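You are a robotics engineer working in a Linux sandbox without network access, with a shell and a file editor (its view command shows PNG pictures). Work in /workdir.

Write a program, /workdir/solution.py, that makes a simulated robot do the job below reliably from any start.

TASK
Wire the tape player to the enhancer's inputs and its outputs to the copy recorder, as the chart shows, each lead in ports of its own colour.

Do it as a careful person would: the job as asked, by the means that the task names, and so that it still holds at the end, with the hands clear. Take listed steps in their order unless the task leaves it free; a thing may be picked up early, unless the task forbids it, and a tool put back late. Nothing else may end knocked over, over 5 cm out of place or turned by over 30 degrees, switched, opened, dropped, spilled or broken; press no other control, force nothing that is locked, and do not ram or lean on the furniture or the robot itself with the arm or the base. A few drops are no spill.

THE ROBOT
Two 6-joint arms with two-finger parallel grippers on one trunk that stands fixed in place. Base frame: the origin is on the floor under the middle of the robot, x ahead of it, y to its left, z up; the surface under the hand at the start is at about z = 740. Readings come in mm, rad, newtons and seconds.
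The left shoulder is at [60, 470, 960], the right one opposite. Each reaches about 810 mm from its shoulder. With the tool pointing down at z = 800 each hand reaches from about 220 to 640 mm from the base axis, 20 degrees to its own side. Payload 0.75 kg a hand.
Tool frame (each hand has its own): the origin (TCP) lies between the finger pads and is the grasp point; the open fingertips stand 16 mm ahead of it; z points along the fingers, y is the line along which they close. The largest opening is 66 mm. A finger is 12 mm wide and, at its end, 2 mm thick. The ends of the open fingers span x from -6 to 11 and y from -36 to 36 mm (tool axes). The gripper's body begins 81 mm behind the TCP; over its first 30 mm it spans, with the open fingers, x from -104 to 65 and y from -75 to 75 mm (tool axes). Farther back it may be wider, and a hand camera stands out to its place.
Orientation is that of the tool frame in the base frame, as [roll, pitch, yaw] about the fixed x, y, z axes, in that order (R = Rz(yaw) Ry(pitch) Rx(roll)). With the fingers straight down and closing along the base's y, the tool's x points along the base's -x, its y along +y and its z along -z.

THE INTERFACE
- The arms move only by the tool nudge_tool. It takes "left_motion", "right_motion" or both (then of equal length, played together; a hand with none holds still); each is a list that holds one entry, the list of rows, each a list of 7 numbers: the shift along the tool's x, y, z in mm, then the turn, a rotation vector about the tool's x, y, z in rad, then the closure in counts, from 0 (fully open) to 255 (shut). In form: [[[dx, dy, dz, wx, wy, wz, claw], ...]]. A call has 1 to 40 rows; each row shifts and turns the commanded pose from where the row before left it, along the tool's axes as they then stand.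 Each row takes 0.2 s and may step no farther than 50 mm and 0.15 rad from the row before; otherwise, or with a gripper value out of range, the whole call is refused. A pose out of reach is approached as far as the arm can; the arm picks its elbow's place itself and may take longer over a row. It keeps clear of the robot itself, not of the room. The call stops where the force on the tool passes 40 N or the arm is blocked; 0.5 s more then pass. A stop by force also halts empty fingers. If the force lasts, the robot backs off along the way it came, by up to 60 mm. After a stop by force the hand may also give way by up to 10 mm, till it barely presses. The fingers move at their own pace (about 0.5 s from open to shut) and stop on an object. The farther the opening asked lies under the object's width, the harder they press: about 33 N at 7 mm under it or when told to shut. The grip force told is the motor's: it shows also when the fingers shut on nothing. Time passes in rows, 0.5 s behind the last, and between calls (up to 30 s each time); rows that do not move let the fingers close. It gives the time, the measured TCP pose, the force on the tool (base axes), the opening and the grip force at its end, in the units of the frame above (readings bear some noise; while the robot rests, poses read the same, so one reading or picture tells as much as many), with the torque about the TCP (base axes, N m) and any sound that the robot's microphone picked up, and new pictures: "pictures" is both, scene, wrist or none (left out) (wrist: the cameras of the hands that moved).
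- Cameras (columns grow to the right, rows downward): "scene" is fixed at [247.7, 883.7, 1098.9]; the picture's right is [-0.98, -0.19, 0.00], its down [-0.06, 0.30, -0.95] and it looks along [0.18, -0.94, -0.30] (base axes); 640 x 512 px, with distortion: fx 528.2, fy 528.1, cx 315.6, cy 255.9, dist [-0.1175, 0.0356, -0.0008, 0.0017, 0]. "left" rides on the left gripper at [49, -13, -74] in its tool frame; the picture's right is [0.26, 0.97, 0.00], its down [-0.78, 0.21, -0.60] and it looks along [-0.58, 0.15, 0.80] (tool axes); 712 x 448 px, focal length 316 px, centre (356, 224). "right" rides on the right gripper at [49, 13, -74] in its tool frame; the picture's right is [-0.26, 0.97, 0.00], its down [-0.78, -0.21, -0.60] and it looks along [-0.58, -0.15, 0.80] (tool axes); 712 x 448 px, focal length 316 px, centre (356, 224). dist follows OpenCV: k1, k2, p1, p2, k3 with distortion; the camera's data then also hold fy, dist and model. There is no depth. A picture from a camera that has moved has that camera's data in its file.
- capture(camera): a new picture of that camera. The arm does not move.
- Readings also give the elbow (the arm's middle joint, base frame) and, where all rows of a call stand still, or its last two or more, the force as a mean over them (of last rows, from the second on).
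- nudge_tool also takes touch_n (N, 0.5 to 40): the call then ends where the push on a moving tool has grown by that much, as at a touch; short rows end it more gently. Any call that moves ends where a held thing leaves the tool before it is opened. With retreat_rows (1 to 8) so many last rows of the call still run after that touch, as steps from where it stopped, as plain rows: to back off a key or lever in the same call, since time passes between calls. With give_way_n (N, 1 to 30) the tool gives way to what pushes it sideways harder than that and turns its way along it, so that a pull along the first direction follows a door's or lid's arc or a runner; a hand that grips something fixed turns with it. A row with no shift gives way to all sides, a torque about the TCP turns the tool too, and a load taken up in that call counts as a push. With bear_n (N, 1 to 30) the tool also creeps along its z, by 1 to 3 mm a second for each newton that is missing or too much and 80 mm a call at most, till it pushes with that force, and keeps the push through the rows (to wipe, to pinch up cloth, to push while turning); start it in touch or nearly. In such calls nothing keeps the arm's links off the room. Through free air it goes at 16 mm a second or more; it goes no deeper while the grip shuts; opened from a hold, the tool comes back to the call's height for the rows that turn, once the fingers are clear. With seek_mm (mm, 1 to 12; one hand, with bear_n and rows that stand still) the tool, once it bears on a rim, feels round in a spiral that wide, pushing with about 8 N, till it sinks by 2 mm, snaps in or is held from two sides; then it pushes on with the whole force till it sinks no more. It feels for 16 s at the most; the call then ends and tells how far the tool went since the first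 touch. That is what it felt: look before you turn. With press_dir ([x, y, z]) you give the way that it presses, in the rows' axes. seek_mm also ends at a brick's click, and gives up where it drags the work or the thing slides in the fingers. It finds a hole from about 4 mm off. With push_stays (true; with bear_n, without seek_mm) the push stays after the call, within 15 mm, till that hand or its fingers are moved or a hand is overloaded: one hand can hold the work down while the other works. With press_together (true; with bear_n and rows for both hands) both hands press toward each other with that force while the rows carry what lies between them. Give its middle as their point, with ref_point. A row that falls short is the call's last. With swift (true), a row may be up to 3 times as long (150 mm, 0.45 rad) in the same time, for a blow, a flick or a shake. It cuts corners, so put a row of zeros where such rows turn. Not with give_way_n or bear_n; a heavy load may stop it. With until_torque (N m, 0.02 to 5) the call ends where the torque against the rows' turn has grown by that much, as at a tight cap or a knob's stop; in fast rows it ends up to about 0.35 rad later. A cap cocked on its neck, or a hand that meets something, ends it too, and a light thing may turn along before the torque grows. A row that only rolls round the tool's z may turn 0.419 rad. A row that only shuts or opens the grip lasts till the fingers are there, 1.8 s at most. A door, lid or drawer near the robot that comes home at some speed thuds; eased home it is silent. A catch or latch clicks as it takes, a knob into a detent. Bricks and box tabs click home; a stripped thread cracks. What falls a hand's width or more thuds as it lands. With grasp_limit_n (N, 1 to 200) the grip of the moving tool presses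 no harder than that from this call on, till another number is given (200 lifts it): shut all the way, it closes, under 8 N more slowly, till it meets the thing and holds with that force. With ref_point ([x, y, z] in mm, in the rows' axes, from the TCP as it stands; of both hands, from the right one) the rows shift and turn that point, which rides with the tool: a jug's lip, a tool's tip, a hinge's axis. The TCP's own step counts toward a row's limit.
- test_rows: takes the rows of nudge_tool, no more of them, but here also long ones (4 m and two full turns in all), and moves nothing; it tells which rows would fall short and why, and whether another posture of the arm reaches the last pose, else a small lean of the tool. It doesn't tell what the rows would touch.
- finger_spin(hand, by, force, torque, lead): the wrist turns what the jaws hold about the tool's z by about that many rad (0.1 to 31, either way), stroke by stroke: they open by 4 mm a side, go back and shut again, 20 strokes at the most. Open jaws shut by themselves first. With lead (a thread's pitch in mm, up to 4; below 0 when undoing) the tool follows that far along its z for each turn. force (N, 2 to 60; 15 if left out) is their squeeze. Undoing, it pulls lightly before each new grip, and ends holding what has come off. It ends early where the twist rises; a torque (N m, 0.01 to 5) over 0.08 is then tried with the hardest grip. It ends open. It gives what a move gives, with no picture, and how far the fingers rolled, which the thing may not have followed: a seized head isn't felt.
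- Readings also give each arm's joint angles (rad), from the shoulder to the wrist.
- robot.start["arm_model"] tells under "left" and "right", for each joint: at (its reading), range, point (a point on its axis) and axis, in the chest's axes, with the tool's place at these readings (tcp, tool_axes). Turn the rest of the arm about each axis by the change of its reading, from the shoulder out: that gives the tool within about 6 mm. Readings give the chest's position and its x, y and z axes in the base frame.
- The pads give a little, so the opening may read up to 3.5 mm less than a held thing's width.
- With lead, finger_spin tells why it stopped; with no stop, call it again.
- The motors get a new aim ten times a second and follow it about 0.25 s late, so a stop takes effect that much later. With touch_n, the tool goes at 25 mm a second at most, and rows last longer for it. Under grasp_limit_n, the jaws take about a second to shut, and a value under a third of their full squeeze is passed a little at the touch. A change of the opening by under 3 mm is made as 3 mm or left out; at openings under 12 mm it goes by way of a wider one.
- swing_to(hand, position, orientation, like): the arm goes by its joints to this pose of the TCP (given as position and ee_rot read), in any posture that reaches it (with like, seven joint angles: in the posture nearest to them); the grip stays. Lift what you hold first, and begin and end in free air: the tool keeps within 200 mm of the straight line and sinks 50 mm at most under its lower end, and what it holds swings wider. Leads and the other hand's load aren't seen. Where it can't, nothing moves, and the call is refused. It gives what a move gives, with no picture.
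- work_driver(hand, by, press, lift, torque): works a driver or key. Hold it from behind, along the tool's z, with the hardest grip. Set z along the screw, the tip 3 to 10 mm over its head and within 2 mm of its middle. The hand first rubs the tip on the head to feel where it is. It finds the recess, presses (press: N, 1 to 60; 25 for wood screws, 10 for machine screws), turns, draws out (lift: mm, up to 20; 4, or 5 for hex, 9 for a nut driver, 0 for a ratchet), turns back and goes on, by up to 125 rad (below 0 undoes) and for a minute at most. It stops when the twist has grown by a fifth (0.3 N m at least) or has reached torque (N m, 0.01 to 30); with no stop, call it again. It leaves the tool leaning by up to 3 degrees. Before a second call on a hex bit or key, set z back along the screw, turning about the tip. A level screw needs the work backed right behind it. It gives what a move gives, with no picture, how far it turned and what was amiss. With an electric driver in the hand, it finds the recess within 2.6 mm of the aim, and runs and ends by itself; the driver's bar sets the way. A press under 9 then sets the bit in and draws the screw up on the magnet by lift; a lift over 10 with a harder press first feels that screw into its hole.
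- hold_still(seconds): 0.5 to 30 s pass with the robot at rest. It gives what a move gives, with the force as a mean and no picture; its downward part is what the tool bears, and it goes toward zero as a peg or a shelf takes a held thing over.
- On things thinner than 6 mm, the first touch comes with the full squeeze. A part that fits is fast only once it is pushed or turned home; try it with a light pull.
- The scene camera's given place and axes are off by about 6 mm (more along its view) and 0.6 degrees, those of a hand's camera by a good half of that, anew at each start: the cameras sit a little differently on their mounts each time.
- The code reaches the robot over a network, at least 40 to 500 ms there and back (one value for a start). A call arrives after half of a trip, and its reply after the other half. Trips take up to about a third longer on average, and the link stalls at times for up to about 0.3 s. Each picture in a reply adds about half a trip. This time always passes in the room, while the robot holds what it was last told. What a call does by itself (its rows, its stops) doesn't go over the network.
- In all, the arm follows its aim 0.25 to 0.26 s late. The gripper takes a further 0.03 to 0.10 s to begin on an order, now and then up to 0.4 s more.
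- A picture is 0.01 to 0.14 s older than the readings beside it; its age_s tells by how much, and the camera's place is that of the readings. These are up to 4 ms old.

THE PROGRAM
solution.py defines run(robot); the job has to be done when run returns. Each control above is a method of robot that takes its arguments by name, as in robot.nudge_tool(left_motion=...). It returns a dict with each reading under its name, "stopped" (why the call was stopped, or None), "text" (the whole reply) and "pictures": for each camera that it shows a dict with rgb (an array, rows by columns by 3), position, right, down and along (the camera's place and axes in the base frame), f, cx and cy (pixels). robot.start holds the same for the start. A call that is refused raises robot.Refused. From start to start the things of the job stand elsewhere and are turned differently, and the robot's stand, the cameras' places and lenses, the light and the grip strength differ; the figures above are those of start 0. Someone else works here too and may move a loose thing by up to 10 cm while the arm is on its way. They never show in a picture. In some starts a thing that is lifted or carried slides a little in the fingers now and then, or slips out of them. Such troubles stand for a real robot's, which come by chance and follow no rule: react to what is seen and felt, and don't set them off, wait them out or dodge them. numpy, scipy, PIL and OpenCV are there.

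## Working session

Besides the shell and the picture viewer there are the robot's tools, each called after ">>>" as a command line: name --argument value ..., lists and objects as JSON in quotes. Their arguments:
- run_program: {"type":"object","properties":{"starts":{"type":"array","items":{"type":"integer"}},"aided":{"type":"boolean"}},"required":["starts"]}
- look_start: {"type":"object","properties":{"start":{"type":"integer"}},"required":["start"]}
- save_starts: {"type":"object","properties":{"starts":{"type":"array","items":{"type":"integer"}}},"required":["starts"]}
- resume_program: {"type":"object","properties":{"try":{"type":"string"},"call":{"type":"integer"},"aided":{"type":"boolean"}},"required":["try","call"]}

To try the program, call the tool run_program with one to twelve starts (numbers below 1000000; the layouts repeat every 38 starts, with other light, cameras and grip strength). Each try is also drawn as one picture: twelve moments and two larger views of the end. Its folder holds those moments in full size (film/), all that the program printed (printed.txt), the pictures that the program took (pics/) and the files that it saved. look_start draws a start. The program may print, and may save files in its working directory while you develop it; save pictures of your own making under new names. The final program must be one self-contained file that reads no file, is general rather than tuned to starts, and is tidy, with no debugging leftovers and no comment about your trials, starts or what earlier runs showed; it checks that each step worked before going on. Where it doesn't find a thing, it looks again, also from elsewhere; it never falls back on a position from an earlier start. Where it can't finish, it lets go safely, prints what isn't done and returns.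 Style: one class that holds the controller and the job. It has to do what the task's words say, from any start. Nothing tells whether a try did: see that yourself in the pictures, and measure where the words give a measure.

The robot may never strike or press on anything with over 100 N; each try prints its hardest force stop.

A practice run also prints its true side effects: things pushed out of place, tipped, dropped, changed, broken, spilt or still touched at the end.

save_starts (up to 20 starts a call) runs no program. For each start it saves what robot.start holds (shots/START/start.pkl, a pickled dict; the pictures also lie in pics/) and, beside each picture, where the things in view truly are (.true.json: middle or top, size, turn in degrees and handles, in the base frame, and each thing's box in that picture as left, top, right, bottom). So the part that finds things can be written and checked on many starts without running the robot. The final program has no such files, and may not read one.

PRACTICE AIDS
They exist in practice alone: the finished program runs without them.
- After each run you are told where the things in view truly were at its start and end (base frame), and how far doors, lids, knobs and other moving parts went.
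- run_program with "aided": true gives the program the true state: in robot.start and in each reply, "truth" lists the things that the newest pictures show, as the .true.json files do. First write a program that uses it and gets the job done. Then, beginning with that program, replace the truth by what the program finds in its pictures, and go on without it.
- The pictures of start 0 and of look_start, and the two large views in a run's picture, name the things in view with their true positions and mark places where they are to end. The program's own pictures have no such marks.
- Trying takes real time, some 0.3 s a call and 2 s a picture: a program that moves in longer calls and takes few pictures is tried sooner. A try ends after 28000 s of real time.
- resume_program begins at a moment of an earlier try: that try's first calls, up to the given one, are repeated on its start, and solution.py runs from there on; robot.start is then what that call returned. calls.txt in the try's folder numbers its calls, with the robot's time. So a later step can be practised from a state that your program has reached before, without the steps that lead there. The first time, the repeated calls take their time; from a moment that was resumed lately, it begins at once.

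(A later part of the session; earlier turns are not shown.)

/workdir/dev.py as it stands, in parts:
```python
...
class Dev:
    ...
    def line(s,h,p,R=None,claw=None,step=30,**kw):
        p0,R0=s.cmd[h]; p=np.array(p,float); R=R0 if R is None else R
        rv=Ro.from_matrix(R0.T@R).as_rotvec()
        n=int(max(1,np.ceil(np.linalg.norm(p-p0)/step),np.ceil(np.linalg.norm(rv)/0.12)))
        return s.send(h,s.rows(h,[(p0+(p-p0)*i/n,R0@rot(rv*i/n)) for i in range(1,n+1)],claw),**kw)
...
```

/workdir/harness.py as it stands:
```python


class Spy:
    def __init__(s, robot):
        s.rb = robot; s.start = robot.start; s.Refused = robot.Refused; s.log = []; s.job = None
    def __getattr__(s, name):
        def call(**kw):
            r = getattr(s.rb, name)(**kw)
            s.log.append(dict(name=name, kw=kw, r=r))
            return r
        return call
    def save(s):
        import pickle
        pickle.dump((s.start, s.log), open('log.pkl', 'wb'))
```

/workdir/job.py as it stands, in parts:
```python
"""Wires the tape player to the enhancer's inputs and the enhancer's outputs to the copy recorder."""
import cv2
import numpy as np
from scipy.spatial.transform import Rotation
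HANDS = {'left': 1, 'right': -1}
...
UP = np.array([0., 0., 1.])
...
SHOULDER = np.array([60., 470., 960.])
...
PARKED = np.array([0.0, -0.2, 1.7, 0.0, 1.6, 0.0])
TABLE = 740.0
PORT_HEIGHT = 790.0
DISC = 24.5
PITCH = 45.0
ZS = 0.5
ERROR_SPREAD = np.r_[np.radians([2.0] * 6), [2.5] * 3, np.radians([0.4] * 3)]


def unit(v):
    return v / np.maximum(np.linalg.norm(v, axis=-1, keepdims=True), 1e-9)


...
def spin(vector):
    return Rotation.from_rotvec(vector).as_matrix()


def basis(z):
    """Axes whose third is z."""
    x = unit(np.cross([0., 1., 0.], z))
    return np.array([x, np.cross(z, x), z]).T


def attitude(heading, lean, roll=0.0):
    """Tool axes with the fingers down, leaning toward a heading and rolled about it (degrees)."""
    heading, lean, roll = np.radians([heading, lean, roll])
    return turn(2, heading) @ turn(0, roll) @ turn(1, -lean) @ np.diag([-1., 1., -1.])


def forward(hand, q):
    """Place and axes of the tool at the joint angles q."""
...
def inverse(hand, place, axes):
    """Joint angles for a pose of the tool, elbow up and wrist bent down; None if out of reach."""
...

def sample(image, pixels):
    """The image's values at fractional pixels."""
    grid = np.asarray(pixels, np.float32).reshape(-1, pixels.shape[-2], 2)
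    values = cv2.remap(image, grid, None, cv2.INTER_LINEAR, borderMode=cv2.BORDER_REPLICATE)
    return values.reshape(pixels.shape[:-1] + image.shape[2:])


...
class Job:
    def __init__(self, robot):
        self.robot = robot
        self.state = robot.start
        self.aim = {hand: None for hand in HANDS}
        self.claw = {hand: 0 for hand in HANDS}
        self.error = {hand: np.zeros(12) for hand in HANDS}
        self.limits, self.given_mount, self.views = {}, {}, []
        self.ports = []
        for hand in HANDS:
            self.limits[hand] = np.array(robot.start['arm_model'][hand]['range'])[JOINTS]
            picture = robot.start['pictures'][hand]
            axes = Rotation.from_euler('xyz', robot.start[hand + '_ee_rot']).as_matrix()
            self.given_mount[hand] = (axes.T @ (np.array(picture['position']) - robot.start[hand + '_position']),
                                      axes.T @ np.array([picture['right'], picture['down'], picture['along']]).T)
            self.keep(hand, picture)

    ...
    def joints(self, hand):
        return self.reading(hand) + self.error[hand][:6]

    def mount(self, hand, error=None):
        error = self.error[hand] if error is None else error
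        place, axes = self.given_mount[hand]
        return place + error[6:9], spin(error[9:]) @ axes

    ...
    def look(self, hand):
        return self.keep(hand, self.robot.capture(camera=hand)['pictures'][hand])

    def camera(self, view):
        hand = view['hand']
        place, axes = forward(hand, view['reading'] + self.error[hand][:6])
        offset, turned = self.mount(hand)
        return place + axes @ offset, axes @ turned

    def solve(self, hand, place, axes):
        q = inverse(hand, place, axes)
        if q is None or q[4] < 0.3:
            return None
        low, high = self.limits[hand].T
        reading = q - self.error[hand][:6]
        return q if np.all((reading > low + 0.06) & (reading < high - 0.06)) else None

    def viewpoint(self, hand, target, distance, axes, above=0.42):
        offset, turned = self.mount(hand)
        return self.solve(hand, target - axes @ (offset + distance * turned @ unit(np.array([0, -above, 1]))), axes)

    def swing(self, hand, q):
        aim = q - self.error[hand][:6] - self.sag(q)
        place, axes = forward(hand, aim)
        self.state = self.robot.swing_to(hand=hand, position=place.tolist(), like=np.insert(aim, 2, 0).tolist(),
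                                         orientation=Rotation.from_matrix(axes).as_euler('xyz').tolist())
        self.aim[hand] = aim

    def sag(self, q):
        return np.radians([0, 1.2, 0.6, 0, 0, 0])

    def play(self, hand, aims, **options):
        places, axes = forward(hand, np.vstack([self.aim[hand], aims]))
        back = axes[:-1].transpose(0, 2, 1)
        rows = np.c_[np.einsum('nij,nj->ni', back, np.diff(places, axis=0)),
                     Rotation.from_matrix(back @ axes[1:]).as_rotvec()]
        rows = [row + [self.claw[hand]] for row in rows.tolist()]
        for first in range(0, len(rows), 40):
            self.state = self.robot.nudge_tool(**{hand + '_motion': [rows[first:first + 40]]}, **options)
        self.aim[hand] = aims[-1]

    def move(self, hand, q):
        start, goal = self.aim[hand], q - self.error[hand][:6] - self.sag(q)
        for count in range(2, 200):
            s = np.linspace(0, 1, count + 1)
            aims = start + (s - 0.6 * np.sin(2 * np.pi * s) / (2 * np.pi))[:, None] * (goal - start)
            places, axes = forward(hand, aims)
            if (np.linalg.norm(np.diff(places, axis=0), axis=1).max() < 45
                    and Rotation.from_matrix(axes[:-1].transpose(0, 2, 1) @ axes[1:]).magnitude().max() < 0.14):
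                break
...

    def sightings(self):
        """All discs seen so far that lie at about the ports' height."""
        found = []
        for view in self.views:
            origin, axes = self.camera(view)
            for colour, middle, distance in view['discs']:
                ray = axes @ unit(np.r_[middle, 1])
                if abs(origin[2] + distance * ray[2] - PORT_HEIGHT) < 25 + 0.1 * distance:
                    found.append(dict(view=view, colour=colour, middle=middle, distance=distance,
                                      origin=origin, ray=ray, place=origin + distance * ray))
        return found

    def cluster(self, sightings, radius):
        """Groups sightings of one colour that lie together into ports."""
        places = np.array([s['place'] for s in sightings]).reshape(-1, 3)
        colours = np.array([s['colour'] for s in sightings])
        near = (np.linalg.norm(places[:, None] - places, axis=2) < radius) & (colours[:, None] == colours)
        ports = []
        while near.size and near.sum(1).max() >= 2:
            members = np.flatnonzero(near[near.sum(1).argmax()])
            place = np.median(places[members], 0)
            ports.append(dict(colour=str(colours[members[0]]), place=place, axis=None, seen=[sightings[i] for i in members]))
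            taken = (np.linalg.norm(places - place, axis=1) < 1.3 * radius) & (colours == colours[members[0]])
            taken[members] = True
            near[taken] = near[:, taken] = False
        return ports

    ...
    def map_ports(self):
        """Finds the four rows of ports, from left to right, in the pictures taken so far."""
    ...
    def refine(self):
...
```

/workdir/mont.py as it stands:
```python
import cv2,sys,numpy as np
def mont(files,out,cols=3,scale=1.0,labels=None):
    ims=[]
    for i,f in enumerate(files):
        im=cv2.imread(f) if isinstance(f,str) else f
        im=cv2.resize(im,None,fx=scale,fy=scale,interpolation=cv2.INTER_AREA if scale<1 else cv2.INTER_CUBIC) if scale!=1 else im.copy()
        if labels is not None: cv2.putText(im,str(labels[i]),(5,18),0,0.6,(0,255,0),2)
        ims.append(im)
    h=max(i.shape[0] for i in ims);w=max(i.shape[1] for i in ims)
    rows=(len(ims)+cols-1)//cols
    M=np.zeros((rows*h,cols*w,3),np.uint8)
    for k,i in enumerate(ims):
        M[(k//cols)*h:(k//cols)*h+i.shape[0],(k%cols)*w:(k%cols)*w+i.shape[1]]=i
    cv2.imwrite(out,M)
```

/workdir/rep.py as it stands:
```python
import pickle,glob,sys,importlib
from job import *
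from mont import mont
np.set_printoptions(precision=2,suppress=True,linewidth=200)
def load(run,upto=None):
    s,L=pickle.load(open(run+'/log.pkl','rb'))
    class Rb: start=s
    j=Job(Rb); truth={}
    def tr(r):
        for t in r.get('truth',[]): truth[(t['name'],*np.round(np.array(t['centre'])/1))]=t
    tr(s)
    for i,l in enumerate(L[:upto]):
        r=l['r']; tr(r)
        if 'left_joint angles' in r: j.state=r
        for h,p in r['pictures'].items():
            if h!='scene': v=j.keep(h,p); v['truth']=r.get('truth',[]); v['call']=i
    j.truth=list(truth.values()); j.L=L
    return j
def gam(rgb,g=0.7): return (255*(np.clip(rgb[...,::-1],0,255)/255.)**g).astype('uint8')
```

View /workdir/v/a.png

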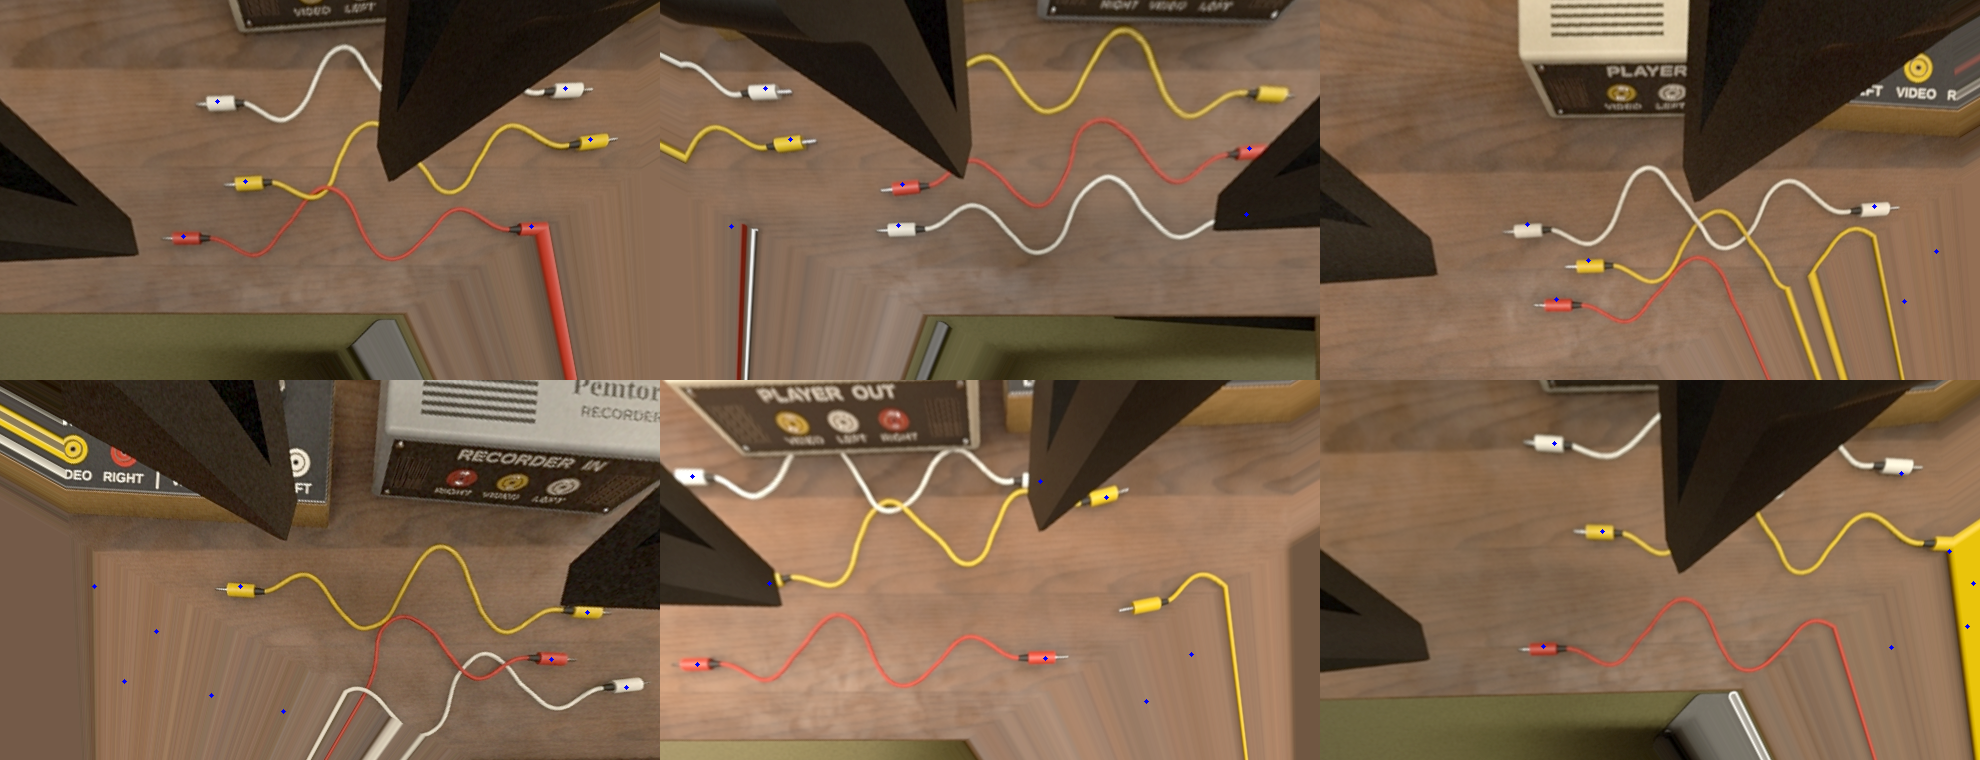

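```bash
cd /workdir; cat > t.py <<'E'
from rep import *
j=load('runs/013_start5'); j.map_ports(); j.refine(); ims=[]
for z in (800,833):
  for vi in (2,3):
    v=j.views[vi]; o,C=j.camera(v); print(o)
    Y,X=np.meshgrid(np.arange(800,200,-1.),np.arange(300,0,-1.)); x=(np.stack([X,Y,X*0+z],-1)-o)@C; r=gam(sample(v['rgb'],x[...,:2]/np.maximum(x[...,2:],1)*v['focal']+v['centre']),.5)
    for a in range(0,300,20): cv2.line(r,(0,300-a),(15,300-a),(0,255,0)); cv2.putText(r,str(a),(16,304-a),0,.35,(0,255,0))
    ims.append(r)
mont(ims,'v/a.png',2,1.3)
E
python3 t.py
```

```text
[ 251.98  229.46 1127.63]
[ 317.49  217.37 1114.31]
[ 251.98  229.46 1127.63]
[ 317.49  217.37 1114.31]
```

View /workdir/v/a.png

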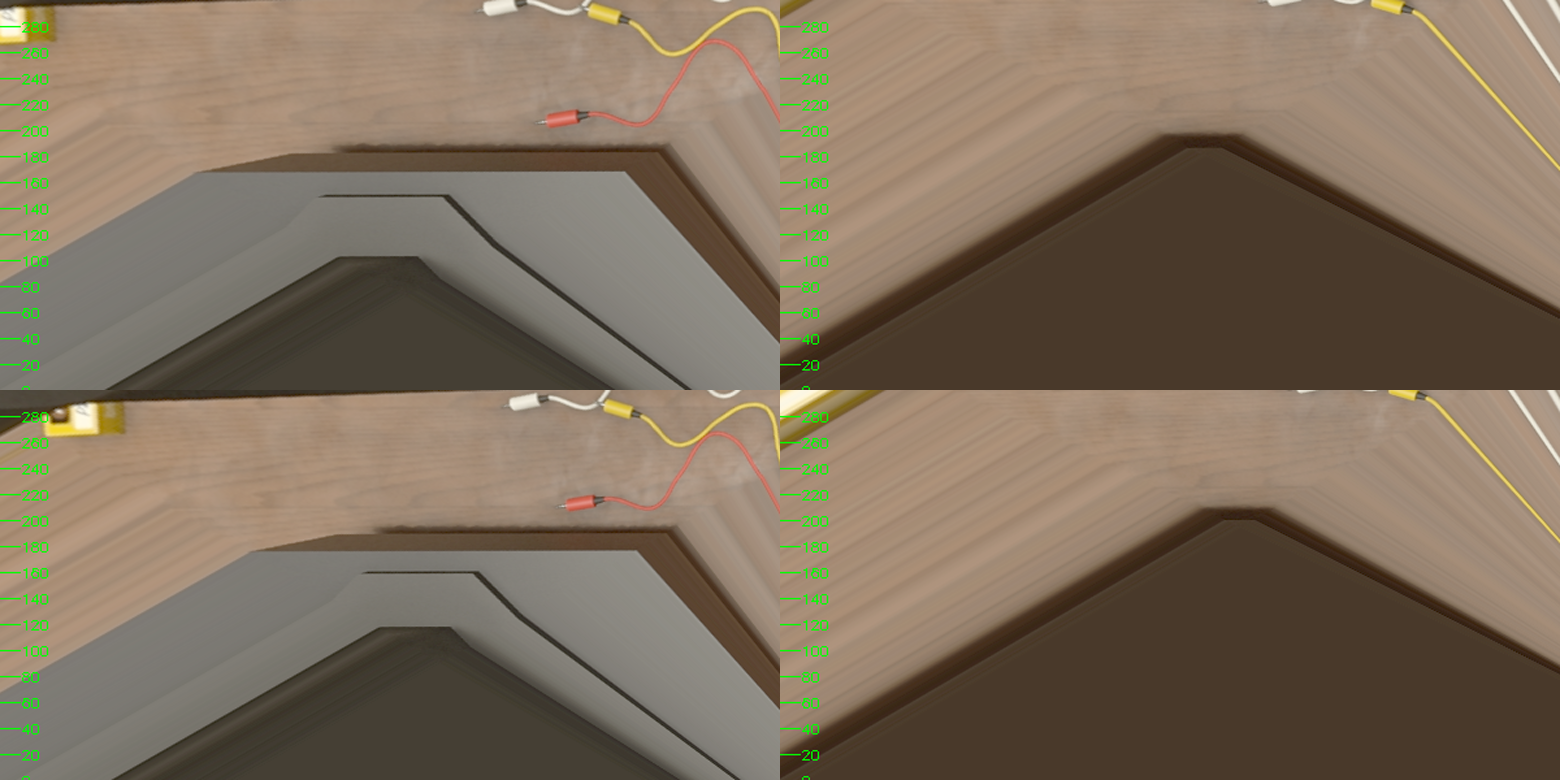

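```bash
cd /workdir
python3 - <<'E'
s=open('job.py').read()
a=s.index("    def solve(self"); b=s.index("    def sightings(self")
s=s[:a]+'''    def solve(self, hand, place, axes):
        """Joint angles for a pose, if it is within the joints' ranges and the wrist is well bent."""
        q = inverse(hand, place, axes)
        if q is None or q[4] < 0.3:
            return None
        low, high = self.limits[hand].T
        reading = q - self.error[hand][:6]
        return q if np.all((reading > low + 0.08) & (reading < high - 0.08)) else None

    def obstacles(self):
        """Boxes about the stand, the devices, the chart and the seated plugs, as (middle, axes, half sizes)."""
        boxes = [(np.array([0., 0., 740.]), np.eye(3), np.array([180., 900., 94.]))]

        def add(origin, axes, low, high):
            boxes.append((origin + axes @ np.add(low, high) / 2, axes, np.subtract(high, low) / 2))

        for row in (self.rows[0], self.rows[1] + self.rows[2], self.rows[3]) if self.rows else ():
            across = unit((row[0]['place'] - row[-1]['place']) * [1, 1, 0])
            axes = np.array([np.cross(across, UP), across, UP]).T
            middle = (row[0]['place'] + row[-1]['place']) / 2
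            if len(row) == 3:
                add(middle, axes, (0, -116, -90), (255, 116, 44))
                add(middle, axes, (150, -116, -90), (255, 116, 56))
            else:
                add(middle, axes, (-36, -151, -90), (90, 151, 0))
                add(middle, axes, (42, -125, -90), (80, 125, 18))
                add(middle, axes, (130, -220, -90), (260, 220, 220))
        for port in self.ports:
            if port['filled']:
                add(port['place'], basis(-port['axis']), (-7, -7, 0), (7, 7, 45))
        return boxes

    def clearance(self, hand, q, opening, held=None):
        """How far the hand, and a plug in it, stays from the obstacles and the table at each posture."""
        place, axes = forward(hand, np.atleast_2d(q))
        shape = hand_shape(HANDS[hand], opening)
        if held is not None:
            shape = np.vstack([shape, held['middle'] + np.outer([-20, 0, 13, TIP], held['axis'])])
        points = place[:, None] + shape @ axes.transpose(0, 2, 1)
        room = (points[..., 2] - TABLE + 30 * (shape[:, 2] > -10)).min(1)
        for middle, box_axes, half in self.obstacles():
            beyond = np.abs((points - middle) @ box_axes) - half
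            room = np.minimum(room, (np.linalg.norm(np.maximum(beyond, 0), axis=2) + np.minimum(beyond.max(2), 0)).min(1))
        return room

    def droop(self, hand, q):
        """How far each joint rests off its aim under gravity, and the half width of its friction band."""
        place, axes = forward(hand, q)
        reach = np.linalg.norm((place - 110 * axes[:, 2] - SHOULDER * [1, HANDS[hand], 1])[:2]) / 500
        return (np.radians([0, 1.4 * reach - 0.25, 0.55, 0, 0, 0]),
                np.radians([0.3, 0.07 + 0.75 * reach, 0.57, 0.23, 0.23, 0.39]))

    def aim_for(self, hand, q, direction=0):
        sag, friction = self.droop(hand, q)
        return q - self.error[hand][:6] - sag + friction * direction

    def swing(self, hand, q):
        aim = self.aim_for(hand, q)
        place, axes = forward(hand, aim)
        self.state = self.robot.swing_to(hand=hand, position=place.tolist(), like=np.insert(aim, 2, 0).tolist(),
                                         orientation=Rotation.from_matrix(axes).as_euler('xyz').tolist())
        self.aim[hand] = aim

    def play(self, hand, aims, **options):
        """Runs the arm through joint aims, one a row."""
        places, axes = forward(hand, np.vstack([self.aim[hand], aims]))
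        back = axes[:-1].transpose(0, 2, 1)
        rows = np.c_[np.einsum('nij,nj->ni', back, np.diff(places, axis=0)),
                     Rotation.from_matrix(back @ axes[1:]).as_rotvec()]
        rows = [row + [self.claw[hand]] for row in rows.tolist()]
        for first in range(0, len(rows), 40):
            self.state = self.robot.nudge_tool(**{hand + '_motion': [rows[first:first + 40]]}, **options)
            if 'commanded pose is now' in self.state['text']:
                self.aim[hand] = self.reading(hand)
                return False
        self.aim[hand] = aims[-1]
        return True

    def glide(self, hand, postures, pace=40):
        """Moves through postures in straight joint paths, starting and ending gently."""
        postures = [self.joints(hand)] + list(postures)
        aims = [self.aim[hand]] + [self.aim_for(hand, q, np.tanh((q - before) / 0.01))
                                   for before, q in zip(postures, postures[1:])]
        dense = np.vstack([np.linspace(a, b, 30) for a, b in zip(aims, aims[1:])])
        places, axes = forward(hand, dense)
        cost = np.maximum(np.linalg.norm(np.diff(places, axis=0), axis=1) / pace,
                          Rotation.from_matrix(axes[:-1].transpose(0, 2, 1) @ axes[1:]).magnitude() / 0.14)
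        cost = np.r_[0, np.cumsum(np.maximum(cost, np.abs(np.diff(dense, axis=0)).max(1) / 0.16) + 1e-9)]
        count = int(np.ceil(cost[-1] + 2))
        speed = np.minimum(1, np.minimum(np.arange(1, count + 1), np.arange(count, 0, -1)) / 3)
        marks = np.cumsum(speed) / speed.sum() * cost[-1]
        return self.play(hand, np.array([np.interp(marks, cost, joint) for joint in dense.T]).T)

    def travel(self, hand, goal, held=None, pace=40):
        """Goes to a posture on the lowest way that is clear of the obstacles."""
        start, opening = self.joints(hand), self.state[hand + '_grip_width']
        ends = self.clearance(hand, [start, goal], opening, held)
        share = np.linspace(0, 1, 25)

        def shifted(q, shift):
            place, axes = forward(hand, q)
            return self.shift_to(hand, q, place + shift)

        best = None
        for rise in (0, 25, 50, 80, 120, 170):
            for back in (0, 40):
                shift = np.array([-back, 0, rise])
                for marks in ((0.5,), (0.15, 0.5, 0.85), (0.0, 0.5, 1.0)):
                    way = [start] + [shifted(start + mark * (goal - start), shift) for mark in marks] + [goal]
                    dense = np.vstack([np.linspace(a, b, 8) for a, b in zip(way, way[1:])])
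                    places = forward(hand, dense)[0]
                    wanted = np.minimum(20, np.minimum(ends[0] + 0.2 * np.linalg.norm(places - places[0], axis=1),
                                                       ends[1] + 0.2 * np.linalg.norm(places - places[-1], axis=1)))
                    spare = (self.clearance(hand, dense, opening, held) - wanted).min()
                    if best is None or spare > best[0]:
                        best = spare, way
                    if spare > -1:
                        return self.glide(hand, way[1:], pace)
        return self.glide(hand, best[1][1:], pace)

    def shift_to(self, hand, q, place):
        """The posture near q, with the same wrist angles, that brings the tool as near to a place as it reaches."""
        q = q.copy()
        for _ in range(5):
            places = forward(hand, q + np.vstack([np.zeros(6), 1e-4 * np.eye(6)[:3]]))[0]
            slope = (places[1:] - places[0]).T / 1e-4
            q[:3] += np.linalg.solve(slope.T @ slope + 1500 * np.eye(3), slope.T @ (place - places[0]))
            q[2] = max(q[2], 0.4)
        return q

    def look_at(self, hand, target, distance, heading, lean, above=0.42):
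        """Takes a picture of a target from a given side, if the hand can get there."""
        axes = attitude(heading, lean)
        offset, turned = self.mount(hand)
        q = self.solve(hand, target - axes @ (offset + distance * turned @ unit(np.array([0, -above, 1]))), axes)
        if q is None or self.clearance(hand, q, 66)[0] < 25:
            return None
        self.claw[hand] = 0
        self.travel(hand, q)
        return self.look(hand)

    def park(self, hand):
        self.travel(hand, PARKED)

    def survey_ports(self):
        """Finds the ports from afar, then looks at them from many sides to calibrate the arms."""
        for hand in HANDS:
            self.swing(hand, PARKED)
        for overviews in OVERVIEWS:
            for hand, side in HANDS.items():
                for across, distance, heading, lean in overviews:
                    ahead = np.median([s['place'][0] for s in self.sightings()] + [500])
                    self.look_at(hand, np.array([ahead, side * across, PORT_HEIGHT]), distance, side * heading, lean)
                self.park(hand)
            if self.map_ports():
                break
        else:
            return False
        self.refine()
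        for hand, (deck, enhancer) in (('right', self.rows[:1:-1]), ('left', self.rows[:2])):
            side = HANDS[hand]
            for distance, heading, lean in ((200, 30, 28), (190, -15, 25), (200, -55, 28)):
                self.look_at(hand, deck[1]['place'], distance, side * heading, lean)
            for distance, heading, lean in ((200, -25, 24), (230, -80, 20), (200, -170, -60), (190, -200, -55)):
                self.look_at(hand, enhancer[1]['place'], distance, side * heading, lean, 0.33)
            self.refine()
            self.sweep(hand)
            if hand == 'right':
                self.park(hand)
        self.refine()
        return True

    def sweep(self, hand):
        """Pictures of this hand's half of the table before the devices."""
        side = HANDS[hand]
        middle = (self.rows[1][2]['place'] + self.rows[2][0]['place']) / 2
        views = []
        for before, across, heading, lean in ((150, 60, 75, -15), (120, 250, 90, -20), (190, 430, 90, -20)):
            target = np.array([middle[0] - before, middle[1] + side * across, TABLE])
            views.append(self.look_at(hand, target, 370, side * heading, lean, 0.1))
        return views

'''+s[b:]
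s=s.replace("        self.ports = []\n","        self.rows, self.ports = [], []\n")
s=s.replace("axis=None, seen=","axis=None, filled=False, seen=")
s=s.replace("DISC = 24.5\n","""DISC = 24.5
TIP = 27.0
OVERVIEWS = (((150, 380, -12, 30), (280, 300, -15, 28), (40, 320, -25, 22)),
             ((380, 330, 0, 25), (200, 280, 15, 28), (-20, 340, -45, 20), (100, 300, -10, 10)))
""")
s=s.replace('''def sample(image''','''def finger_corners(side, opening):
    """Corners of one finger in the tool frame, at its end, its shoulder and its root."""
    return np.array([[(x, side * (opening / 2 + y), z) for x, y in ((low, 0), (high, 0), (high, thick), (low, thick))]
                     for low, high, thick, z in ((-3, 10, 2, 16), (-25, 30, 27, -45), (-20, 22, 27, -72))], float)


def hand_shape(side, opening):
    """Points along the edges of the fingers, their rail, the cameras and the wrist, in the tool frame."""
    def block(xs, ys, zs):
        return [[(xs[i], ys[j], z) for i, j in ((0, 0), (1, 0), (1, 1), (0, 1))] for z in zs]

    parts = [finger_corners(1, opening), finger_corners(-1, opening), block((-20, 20), (-76, 76), (-75, -97)),
             block((40, 66), (-13 * side - 12, -13 * side + 12), (-70, -96)),
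             block((-115, -40), (-24, 24), (-95, -135)), block((-35, 30), (-30, 30), (-97, -225))]
    points = []
    for rings in map(np.array, parts):
        for starts, ends in ((rings, np.roll(rings, 1, 1)), (rings[:-1], rings[1:])):
            for a, b in zip(starts.reshape(-1, 3), ends.reshape(-1, 3)):
                points.append(np.linspace(a, b, 2 + int(np.linalg.norm(b - a) / 14))[:-1])
    return np.vstack(points)


def sample(image''')
s=s.replace("import cv2\n","from functools import lru_cache\n\nimport cv2\n").replace("def hand_shape","@lru_cache\ndef hand_shape").replace("hand_shape(HANDS[hand], opening)","hand_shape(HANDS[hand], round(opening))")
s=s.replace("        share = np.linspace(0, 1, 25)\n","")
open('job.py','w').write(s)
E
cat > exp.py <<'E'

def run(robot):
    import sys
    sys.stdout=open('out.txt','w',buffering=1)
    np.set_printoptions(precision=2,suppress=True,linewidth=200)
    spy=Spy(robot); j=Job(spy)
    try:
        print(j.survey_ports(),len(j.views))
    finally: spy.save()
E
cat > fake.py <<'E'
from rep import *
import time
class Fake:
    """kinematic stand-in for dry runs"""
    Refused=Exception
    def __init__(s,start): s.start=start; s.st=dict(start); s.st['text']=''; s.t=0
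    def set(s,h,p,R):
        q=inverse(h,p,R); assert q is not None,(p,); s.st=dict(s.st); s.st[h+'_joint angles']=list(np.insert(q+np.radians([0,1,.55,0,0,0]),2,0)); s.st[h+'_cmd']=(p,R)
    def swing_to(s,hand,position,orientation,like): s.set(hand,np.array(position),Rotation.from_euler('xyz',orientation).as_matrix()); return s.st
    def nudge_tool(s,**kw):
        h='left' if 'left_motion' in kw else 'right'; p,R=s.st[h+'_cmd']
        for r in kw[h+'_motion'][0]:
            assert np.linalg.norm(r[:3])<50 and np.linalg.norm(r[3:6])<.15,r
            p=p+R@r[:3]; R=R@spin(r[3:6]); s.t+=.2
        s.set(h,p,R); return s.st
    def capture(s,camera): return {'pictures':{camera:{**s.start['pictures'][camera],'rgb':np.zeros((448,712,3),np.uint8)}}}
if __name__=='__main__':
  for run in sorted(glob.glob('runs/013*')):
    j=load(run); j.map_ports(); j.refine(); f=j.robot=Fake(j.robot.start); j.map_ports=lambda:True; j.refine=lambda:0
    la=j.look_at; ok=[]
    def w(*a): v=la(*a); ok.append(int(v is not None)); return v
    j.look_at=w; t=time.time(); j.survey_ports(); print(run,ok,round(f.t),round(time.time()-t,1))
E
python3 fake.py
```

```text
runs/013_start1 [1, 1, 1, 1, 1, 1, 1, 1, 1, 1, 1, 1, 1, 1, 1, 1, 1, 1, 1, 1, 0, 0, 1, 0, 1, 1] 69 0.4
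runs/013_start13 [1, 1, 1, 1, 1, 1, 1, 1, 1, 1, 1, 0, 1, 1, 1, 1, 1, 1, 1, 1, 1, 0, 1, 0, 1, 1] 71 0.3
runs/013_start2 [1, 1, 1, 1, 1, 1, 1, 1, 1, 1, 1, 1, 1, 0, 1, 1, 1, 1, 1, 1, 1, 1, 1, 1, 1, 1] 70 0.5
runs/013_start3 [1, 1, 1, 1, 1, 1, 1, 1, 1, 1, 1, 1, 1, 1, 1, 1, 1, 1, 1, 1, 1, 1, 1, 0, 1, 1] 70 0.5
runs/013_start5 [1, 1, 1, 1, 1, 1, 1, 1, 1, 1, 1, 0, 0, 1, 1, 1, 1, 1, 1, 1, 1, 0, 1, 1, 1, 1] 65 0.4
runs/013_start7 [1, 1, 1, 1, 1, 1, 1, 1, 1, 1, 1, 1, 1, 1, 1, 1, 1, 1, 1, 1, 1, 1, 1, 0, 1, 1] 70 0.3
```

```bash
cd /workdir; sed -i 's/((150, 60, 75, -15), (120, 250, 90, -20), (190, 430, 90, -20))/((150, 40, -90, -5), (115, 220, -90, -15), (185, 400, -90, -20))/' job.py; python3 fake.py; cat job.py harness.py exp.py > solution.py
```

```text
runs/013_start1 [1, 1, 1, 1, 1, 1, 1, 1, 1, 1, 1, 1, 1, 1, 1, 1, 1, 1, 1, 1, 0, 0, 1, 1, 1, 1] 61 0.6
runs/013_start13 [1, 1, 1, 1, 1, 1, 1, 1, 1, 1, 1, 0, 1, 1, 1, 1, 1, 1, 1, 1, 1, 0, 1, 1, 1, 1] 63 0.3
runs/013_start2 [1, 1, 1, 1, 1, 1, 1, 1, 1, 1, 1, 1, 1, 1, 1, 1, 1, 1, 1, 1, 1, 1, 1, 1, 1, 1] 63 0.4
runs/013_start3 [1, 1, 1, 1, 1, 1, 1, 1, 1, 1, 1, 1, 1, 1, 1, 1, 1, 1, 1, 1, 1, 1, 1, 1, 1, 1] 62 0.3
runs/013_start5 [1, 1, 1, 1, 1, 1, 1, 1, 1, 1, 1, 0, 0, 1, 1, 1, 1, 1, 1, 1, 1, 0, 1, 1, 1, 1] 57 0.3
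runs/013_start7 [1, 1, 1, 1, 1, 1, 1, 1, 1, 1, 1, 1, 1, 1, 1, 1, 1, 1, 1, 1, 1, 1, 1, 1, 1, 1] 63 0.2
```

>>> run_program --starts '[45,51,47,54]' --aided true

```text
start 45: the program ran to its end; ended at 111 s after 57 calls; force stops 0; side effects: none; picture: runs/014_start45/film.png
truly, at the start (base frame, mm): red lead middle [341.0, 278.0, 747.0]; red plug middle [392.0, 445.0, 746.0], turned 144.0 degrees; red plug middle [269.0, 119.0, 747.0], turned -156.0 degrees; yellow lead middle [325.0, 168.0, 742.0]; yellow plug middle [354.0, 338.0, 746.0], turned 77.0 degrees; yellow plug middle [281.0, -2.0, 746.0], turned 157.0 degrees; white lead middle [386.0, 151.0, 742.0]; white plug middle [389.0, 324.0, 746.0], turned 145.0 degrees; white plug middle [366.0, -23.0, 746.0], turned 167.0 degrees; white lead middle [270.0, -257.0, 742.0]; white plug middle [269.0, -82.0, 746.0], turned 9.0 degrees; white plug middle [257.0, -430.0, 746.0], turned 10.0 degrees; red lead middle [458.0, -201.0, 743.0]; red plug middle [447.0, -25.0, 746.0], turned 12.0 degrees; red plug middle [457.0, -378.0, 747.0], turned -134.0 degrees; yellow lead middle [442.0, -283.0, 743.0]
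truly, at the end (base frame, mm): red lead middle [341.0, 278.0, 747.0]; red plug middle [392.0, 445.0, 746.0], turned 144.0 degrees; red plug middle [269.0, 119.0, 747.0], turned -156.0 degrees; yellow lead middle [325.0, 168.0, 742.0]; yellow plug middle [354.0, 338.0, 746.0], turned 77.0 degrees; yellow plug middle [281.0, -2.0, 746.0], turned 157.0 degrees; white lead middle [386.0, 151.0, 742.0]; white plug middle [389.0, 324.0, 746.0], turned 145.0 degrees; white plug middle [366.0, -23.0, 746.0], turned 167.0 degrees; white lead middle [270.0, -257.0, 742.0]; white plug middle [269.0, -82.0, 746.0], turned 9.0 degrees; red lead middle [458.0, -201.0, 743.0]; red plug middle [447.0, -25.0, 746.0], turned 12.0 degrees; red plug middle [457.0, -378.0, 747.0], turned -134.0 degrees; yellow lead middle [442.0, -283.0, 743.0]; yellow plug middle [439.0, -108.0, 747.0], turned -158.0 degrees

start 51: the program ran to its end; ended at 101 s after 53 calls; force stops 0; side effects: none; picture: runs/014_start51/film.png
truly, at the start (base frame, mm): red lead middle [267.0, 151.0, 742.0]; red plug middle [261.0, 324.0, 746.0], turned 166.0 degrees; red plug middle [259.0, -24.0, 746.0], turned 168.0 degrees; yellow lead middle [313.0, 121.0, 743.0]; yellow plug middle [300.0, 292.0, 746.0], turned 138.0 degrees; yellow plug middle [309.0, -56.0, 746.0], turned 171.0 degrees; white lead middle [355.0, 182.0, 743.0]; white plug middle [336.0, 353.0, 746.0], turned 160.0 degrees; white plug middle [354.0, 6.0, 746.0], turned 175.0 degrees; white lead middle [245.0, -355.0, 743.0]; white plug middle [229.0, -183.0, 747.0], turned -7.0 degrees; white plug middle [253.0, -526.0, 746.0], turned 16.0 degrees; red lead middle [276.0, -281.0, 743.0]; red plug middle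 [245.0, -111.0, 746.0], turned 17.0 degrees; red plug middle [281.0, -451.0, 747.0], turned -15.0 degrees; yellow lead middle [347.0, -315.0, 742.0]
truly, at the end (base frame, mm): red lead middle [267.0, 151.0, 742.0]; red plug middle [261.0, 324.0, 746.0], turned 166.0 degrees; red plug middle [259.0, -24.0, 746.0], turned 168.0 degrees; yellow lead middle [313.0, 121.0, 743.0]; yellow plug middle [300.0, 292.0, 746.0], turned 138.0 degrees; yellow plug middle [309.0, -56.0, 746.0], turned 171.0 degrees; white lead middle [355.0, 182.0, 743.0]; white plug middle [336.0, 353.0, 746.0], turned 160.0 degrees; white plug middle [354.0, 6.0, 746.0], turned 175.0 degrees; white lead middle [245.0, -355.0, 743.0]; white plug middle [229.0, -183.0, 747.0], turned -7.0 degrees; white plug middle [253.0, -526.0, 746.0], turned 16.0 degrees; red lead middle [276.0, -281.0, 743.0]; red plug middle [245.0, -111.0, 746.0], turned 17.0 degrees; yellow lead middle [347.0, -315.0, 742.0]; yellow plug middle [354.0, -140.0, 746.0], turned 11.0 degrees

start 47: the program ran to its end; ended at 93 s after 55 calls; force stops 0; side effects: none; picture: runs/014_start47/film.png
truly, at the start (base frame, mm): red lead middle [314.0, 21.0, 742.0]; red plug middle [321.0, 194.0, 746.0], turned 162.0 degrees; red plug middle [292.0, -152.0, 746.0], turned 164.0 degrees; yellow lead middle [449.0, 109.0, 744.0]; yellow plug middle [395.0, 273.0, 746.0], turned 100.0 degrees; yellow plug middle [515.0, -58.0, 746.0], turned -156.0 degrees; white lead middle [483.0, 126.0, 743.0]; white plug middle [506.0, 298.0, 746.0], turned 144.0 degrees; white plug middle [455.0, -44.0, 746.0], turned 165.0 degrees; white lead middle [350.0, -316.0, 742.0]; white plug middle [326.0,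 -143.0, 746.0], turned 20.0 degrees; white plug middle [361.0, -489.0, 746.0], turned 21.0 degrees; red lead middle [415.0, -226.0, 745.0]; red plug middle [397.0, -57.0, 746.0], turned 20.0 degrees; red plug middle [395.0, -389.0, 747.0], turned -32.0 degrees; yellow lead middle [460.0, -295.0, 742.0]
truly, at the end (base frame, mm): red lead middle [314.0, 21.0, 742.0]; red plug middle [321.0, 194.0, 746.0], turned 162.0 degrees; red plug middle [292.0, -152.0, 746.0], turned 164.0 degrees; yellow lead middle [449.0, 109.0, 744.0]; yellow plug middle [395.0, 273.0, 746.0], turned 100.0 degrees; yellow plug middle [515.0, -58.0, 746.0], turned -156.0 degrees; white lead middle [483.0, 126.0, 743.0]; white plug middle [506.0, 298.0, 746.0], turned 144.0 degrees; white plug middle [455.0, -44.0, 746.0], turned 165.0 degrees; white lead middle [350.0, -316.0, 742.0]; white plug middle [326.0, -143.0, 746.0], turned 20.0 degrees; white plug middle [361.0, -489.0, 746.0], turned 21.0 degrees; red lead middle [415.0, -226.0, 745.0]; red plug middle [397.0, -57.0, 746.0], turned 20.0 degrees; red plug middle [395.0, -389.0, 747.0], turned -32.0 degrees; yellow lead middle [460.0, -295.0, 742.0]

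start 54: the program ran to its end; ended at 85 s after 53 calls; force stops 0; side effects: none; picture: runs/014_start54/film.png
truly, at the start (base frame, mm): red lead middle [263.0, 70.0, 742.0]; red plug middle [284.0, 242.0, 746.0], turned 157.0 degrees; red plug middle [227.0, -101.0, 746.0], turned 159.0 degrees; yellow lead middle [380.0, 156.0, 743.0]; yellow plug middle [396.0, 328.0, 746.0], turned 154.0 degrees; yellow plug middle [348.0, -16.0, 746.0], turned 172.0 degrees; white lead middle [425.0, 77.0, 743.0]; white plug middle [448.0, 246.0, 747.0], turned 173.0 degrees; white plug middle [384.0, -92.0, 746.0], turned 160.0 degrees; white lead middle [265.0, -290.0, 742.0]; white plug middle [273.0, -115.0, 746.0], turned 6.0 degrees; white plug middle [243.0, -462.0, 746.0], turned 7.0 degrees; red lead middle [355.0, -285.0, 742.0]; red plug middle [333.0, -111.0, 746.0], turned 17.0 degrees; red plug middle [363.0, -458.0, 746.0], turned 17.0 degrees; yellow lead middle [448.0, -368.0, 742.0]
truly, at the end (base frame, mm): red lead middle [263.0, 70.0, 742.0]; red plug middle [284.0, 242.0, 746.0], turned 157.0 degrees; red plug middle [227.0, -101.0, 746.0], turned 159.0 degrees; yellow lead middle [380.0, 156.0, 743.0]; yellow plug middle [396.0, 328.0, 746.0], turned 154.0 degrees; yellow plug middle [348.0, -16.0, 746.0], turned 172.0 degrees; white lead middle [425.0, 77.0, 743.0]; white plug middle [448.0, 246.0, 747.0], turned 173.0 degrees; white plug middle [384.0, -92.0, 746.0], turned 160.0 degrees; white lead middle [265.0, -290.0, 742.0]; white plug middle [273.0, -115.0, 746.0], turned 6.0 degrees; white plug middle [243.0, -462.0, 746.0], turned 7.0 degrees; red lead middle [355.0, -285.0, 742.0]; red plug middle [333.0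, -111.0, 746.0], turned 17.0 degrees; red plug middle [363.0, -458.0, 746.0], turned 17.0 degrees; yellow lead middle [448.0, -368.0, 742.0]
```

```bash
cd /workdir; cat runs/014*/out.txt; cat > t.py <<'E'
from rep import *
ims=[]
for run in sorted(glob.glob('runs/014*'))[:2]:
    j=load(run); R=[v for v in j.views if v['hand']=='right'][-3:]; Lf=[v for v in j.views if v['hand']=='left'][-3:]
    ims+=[gam(v['rgb']) for v in Lf+R]
mont(ims,'v/a.png',3,0.85)
E
python3 t.py
```

```text
True 28
True 27
True 26
True 26
```

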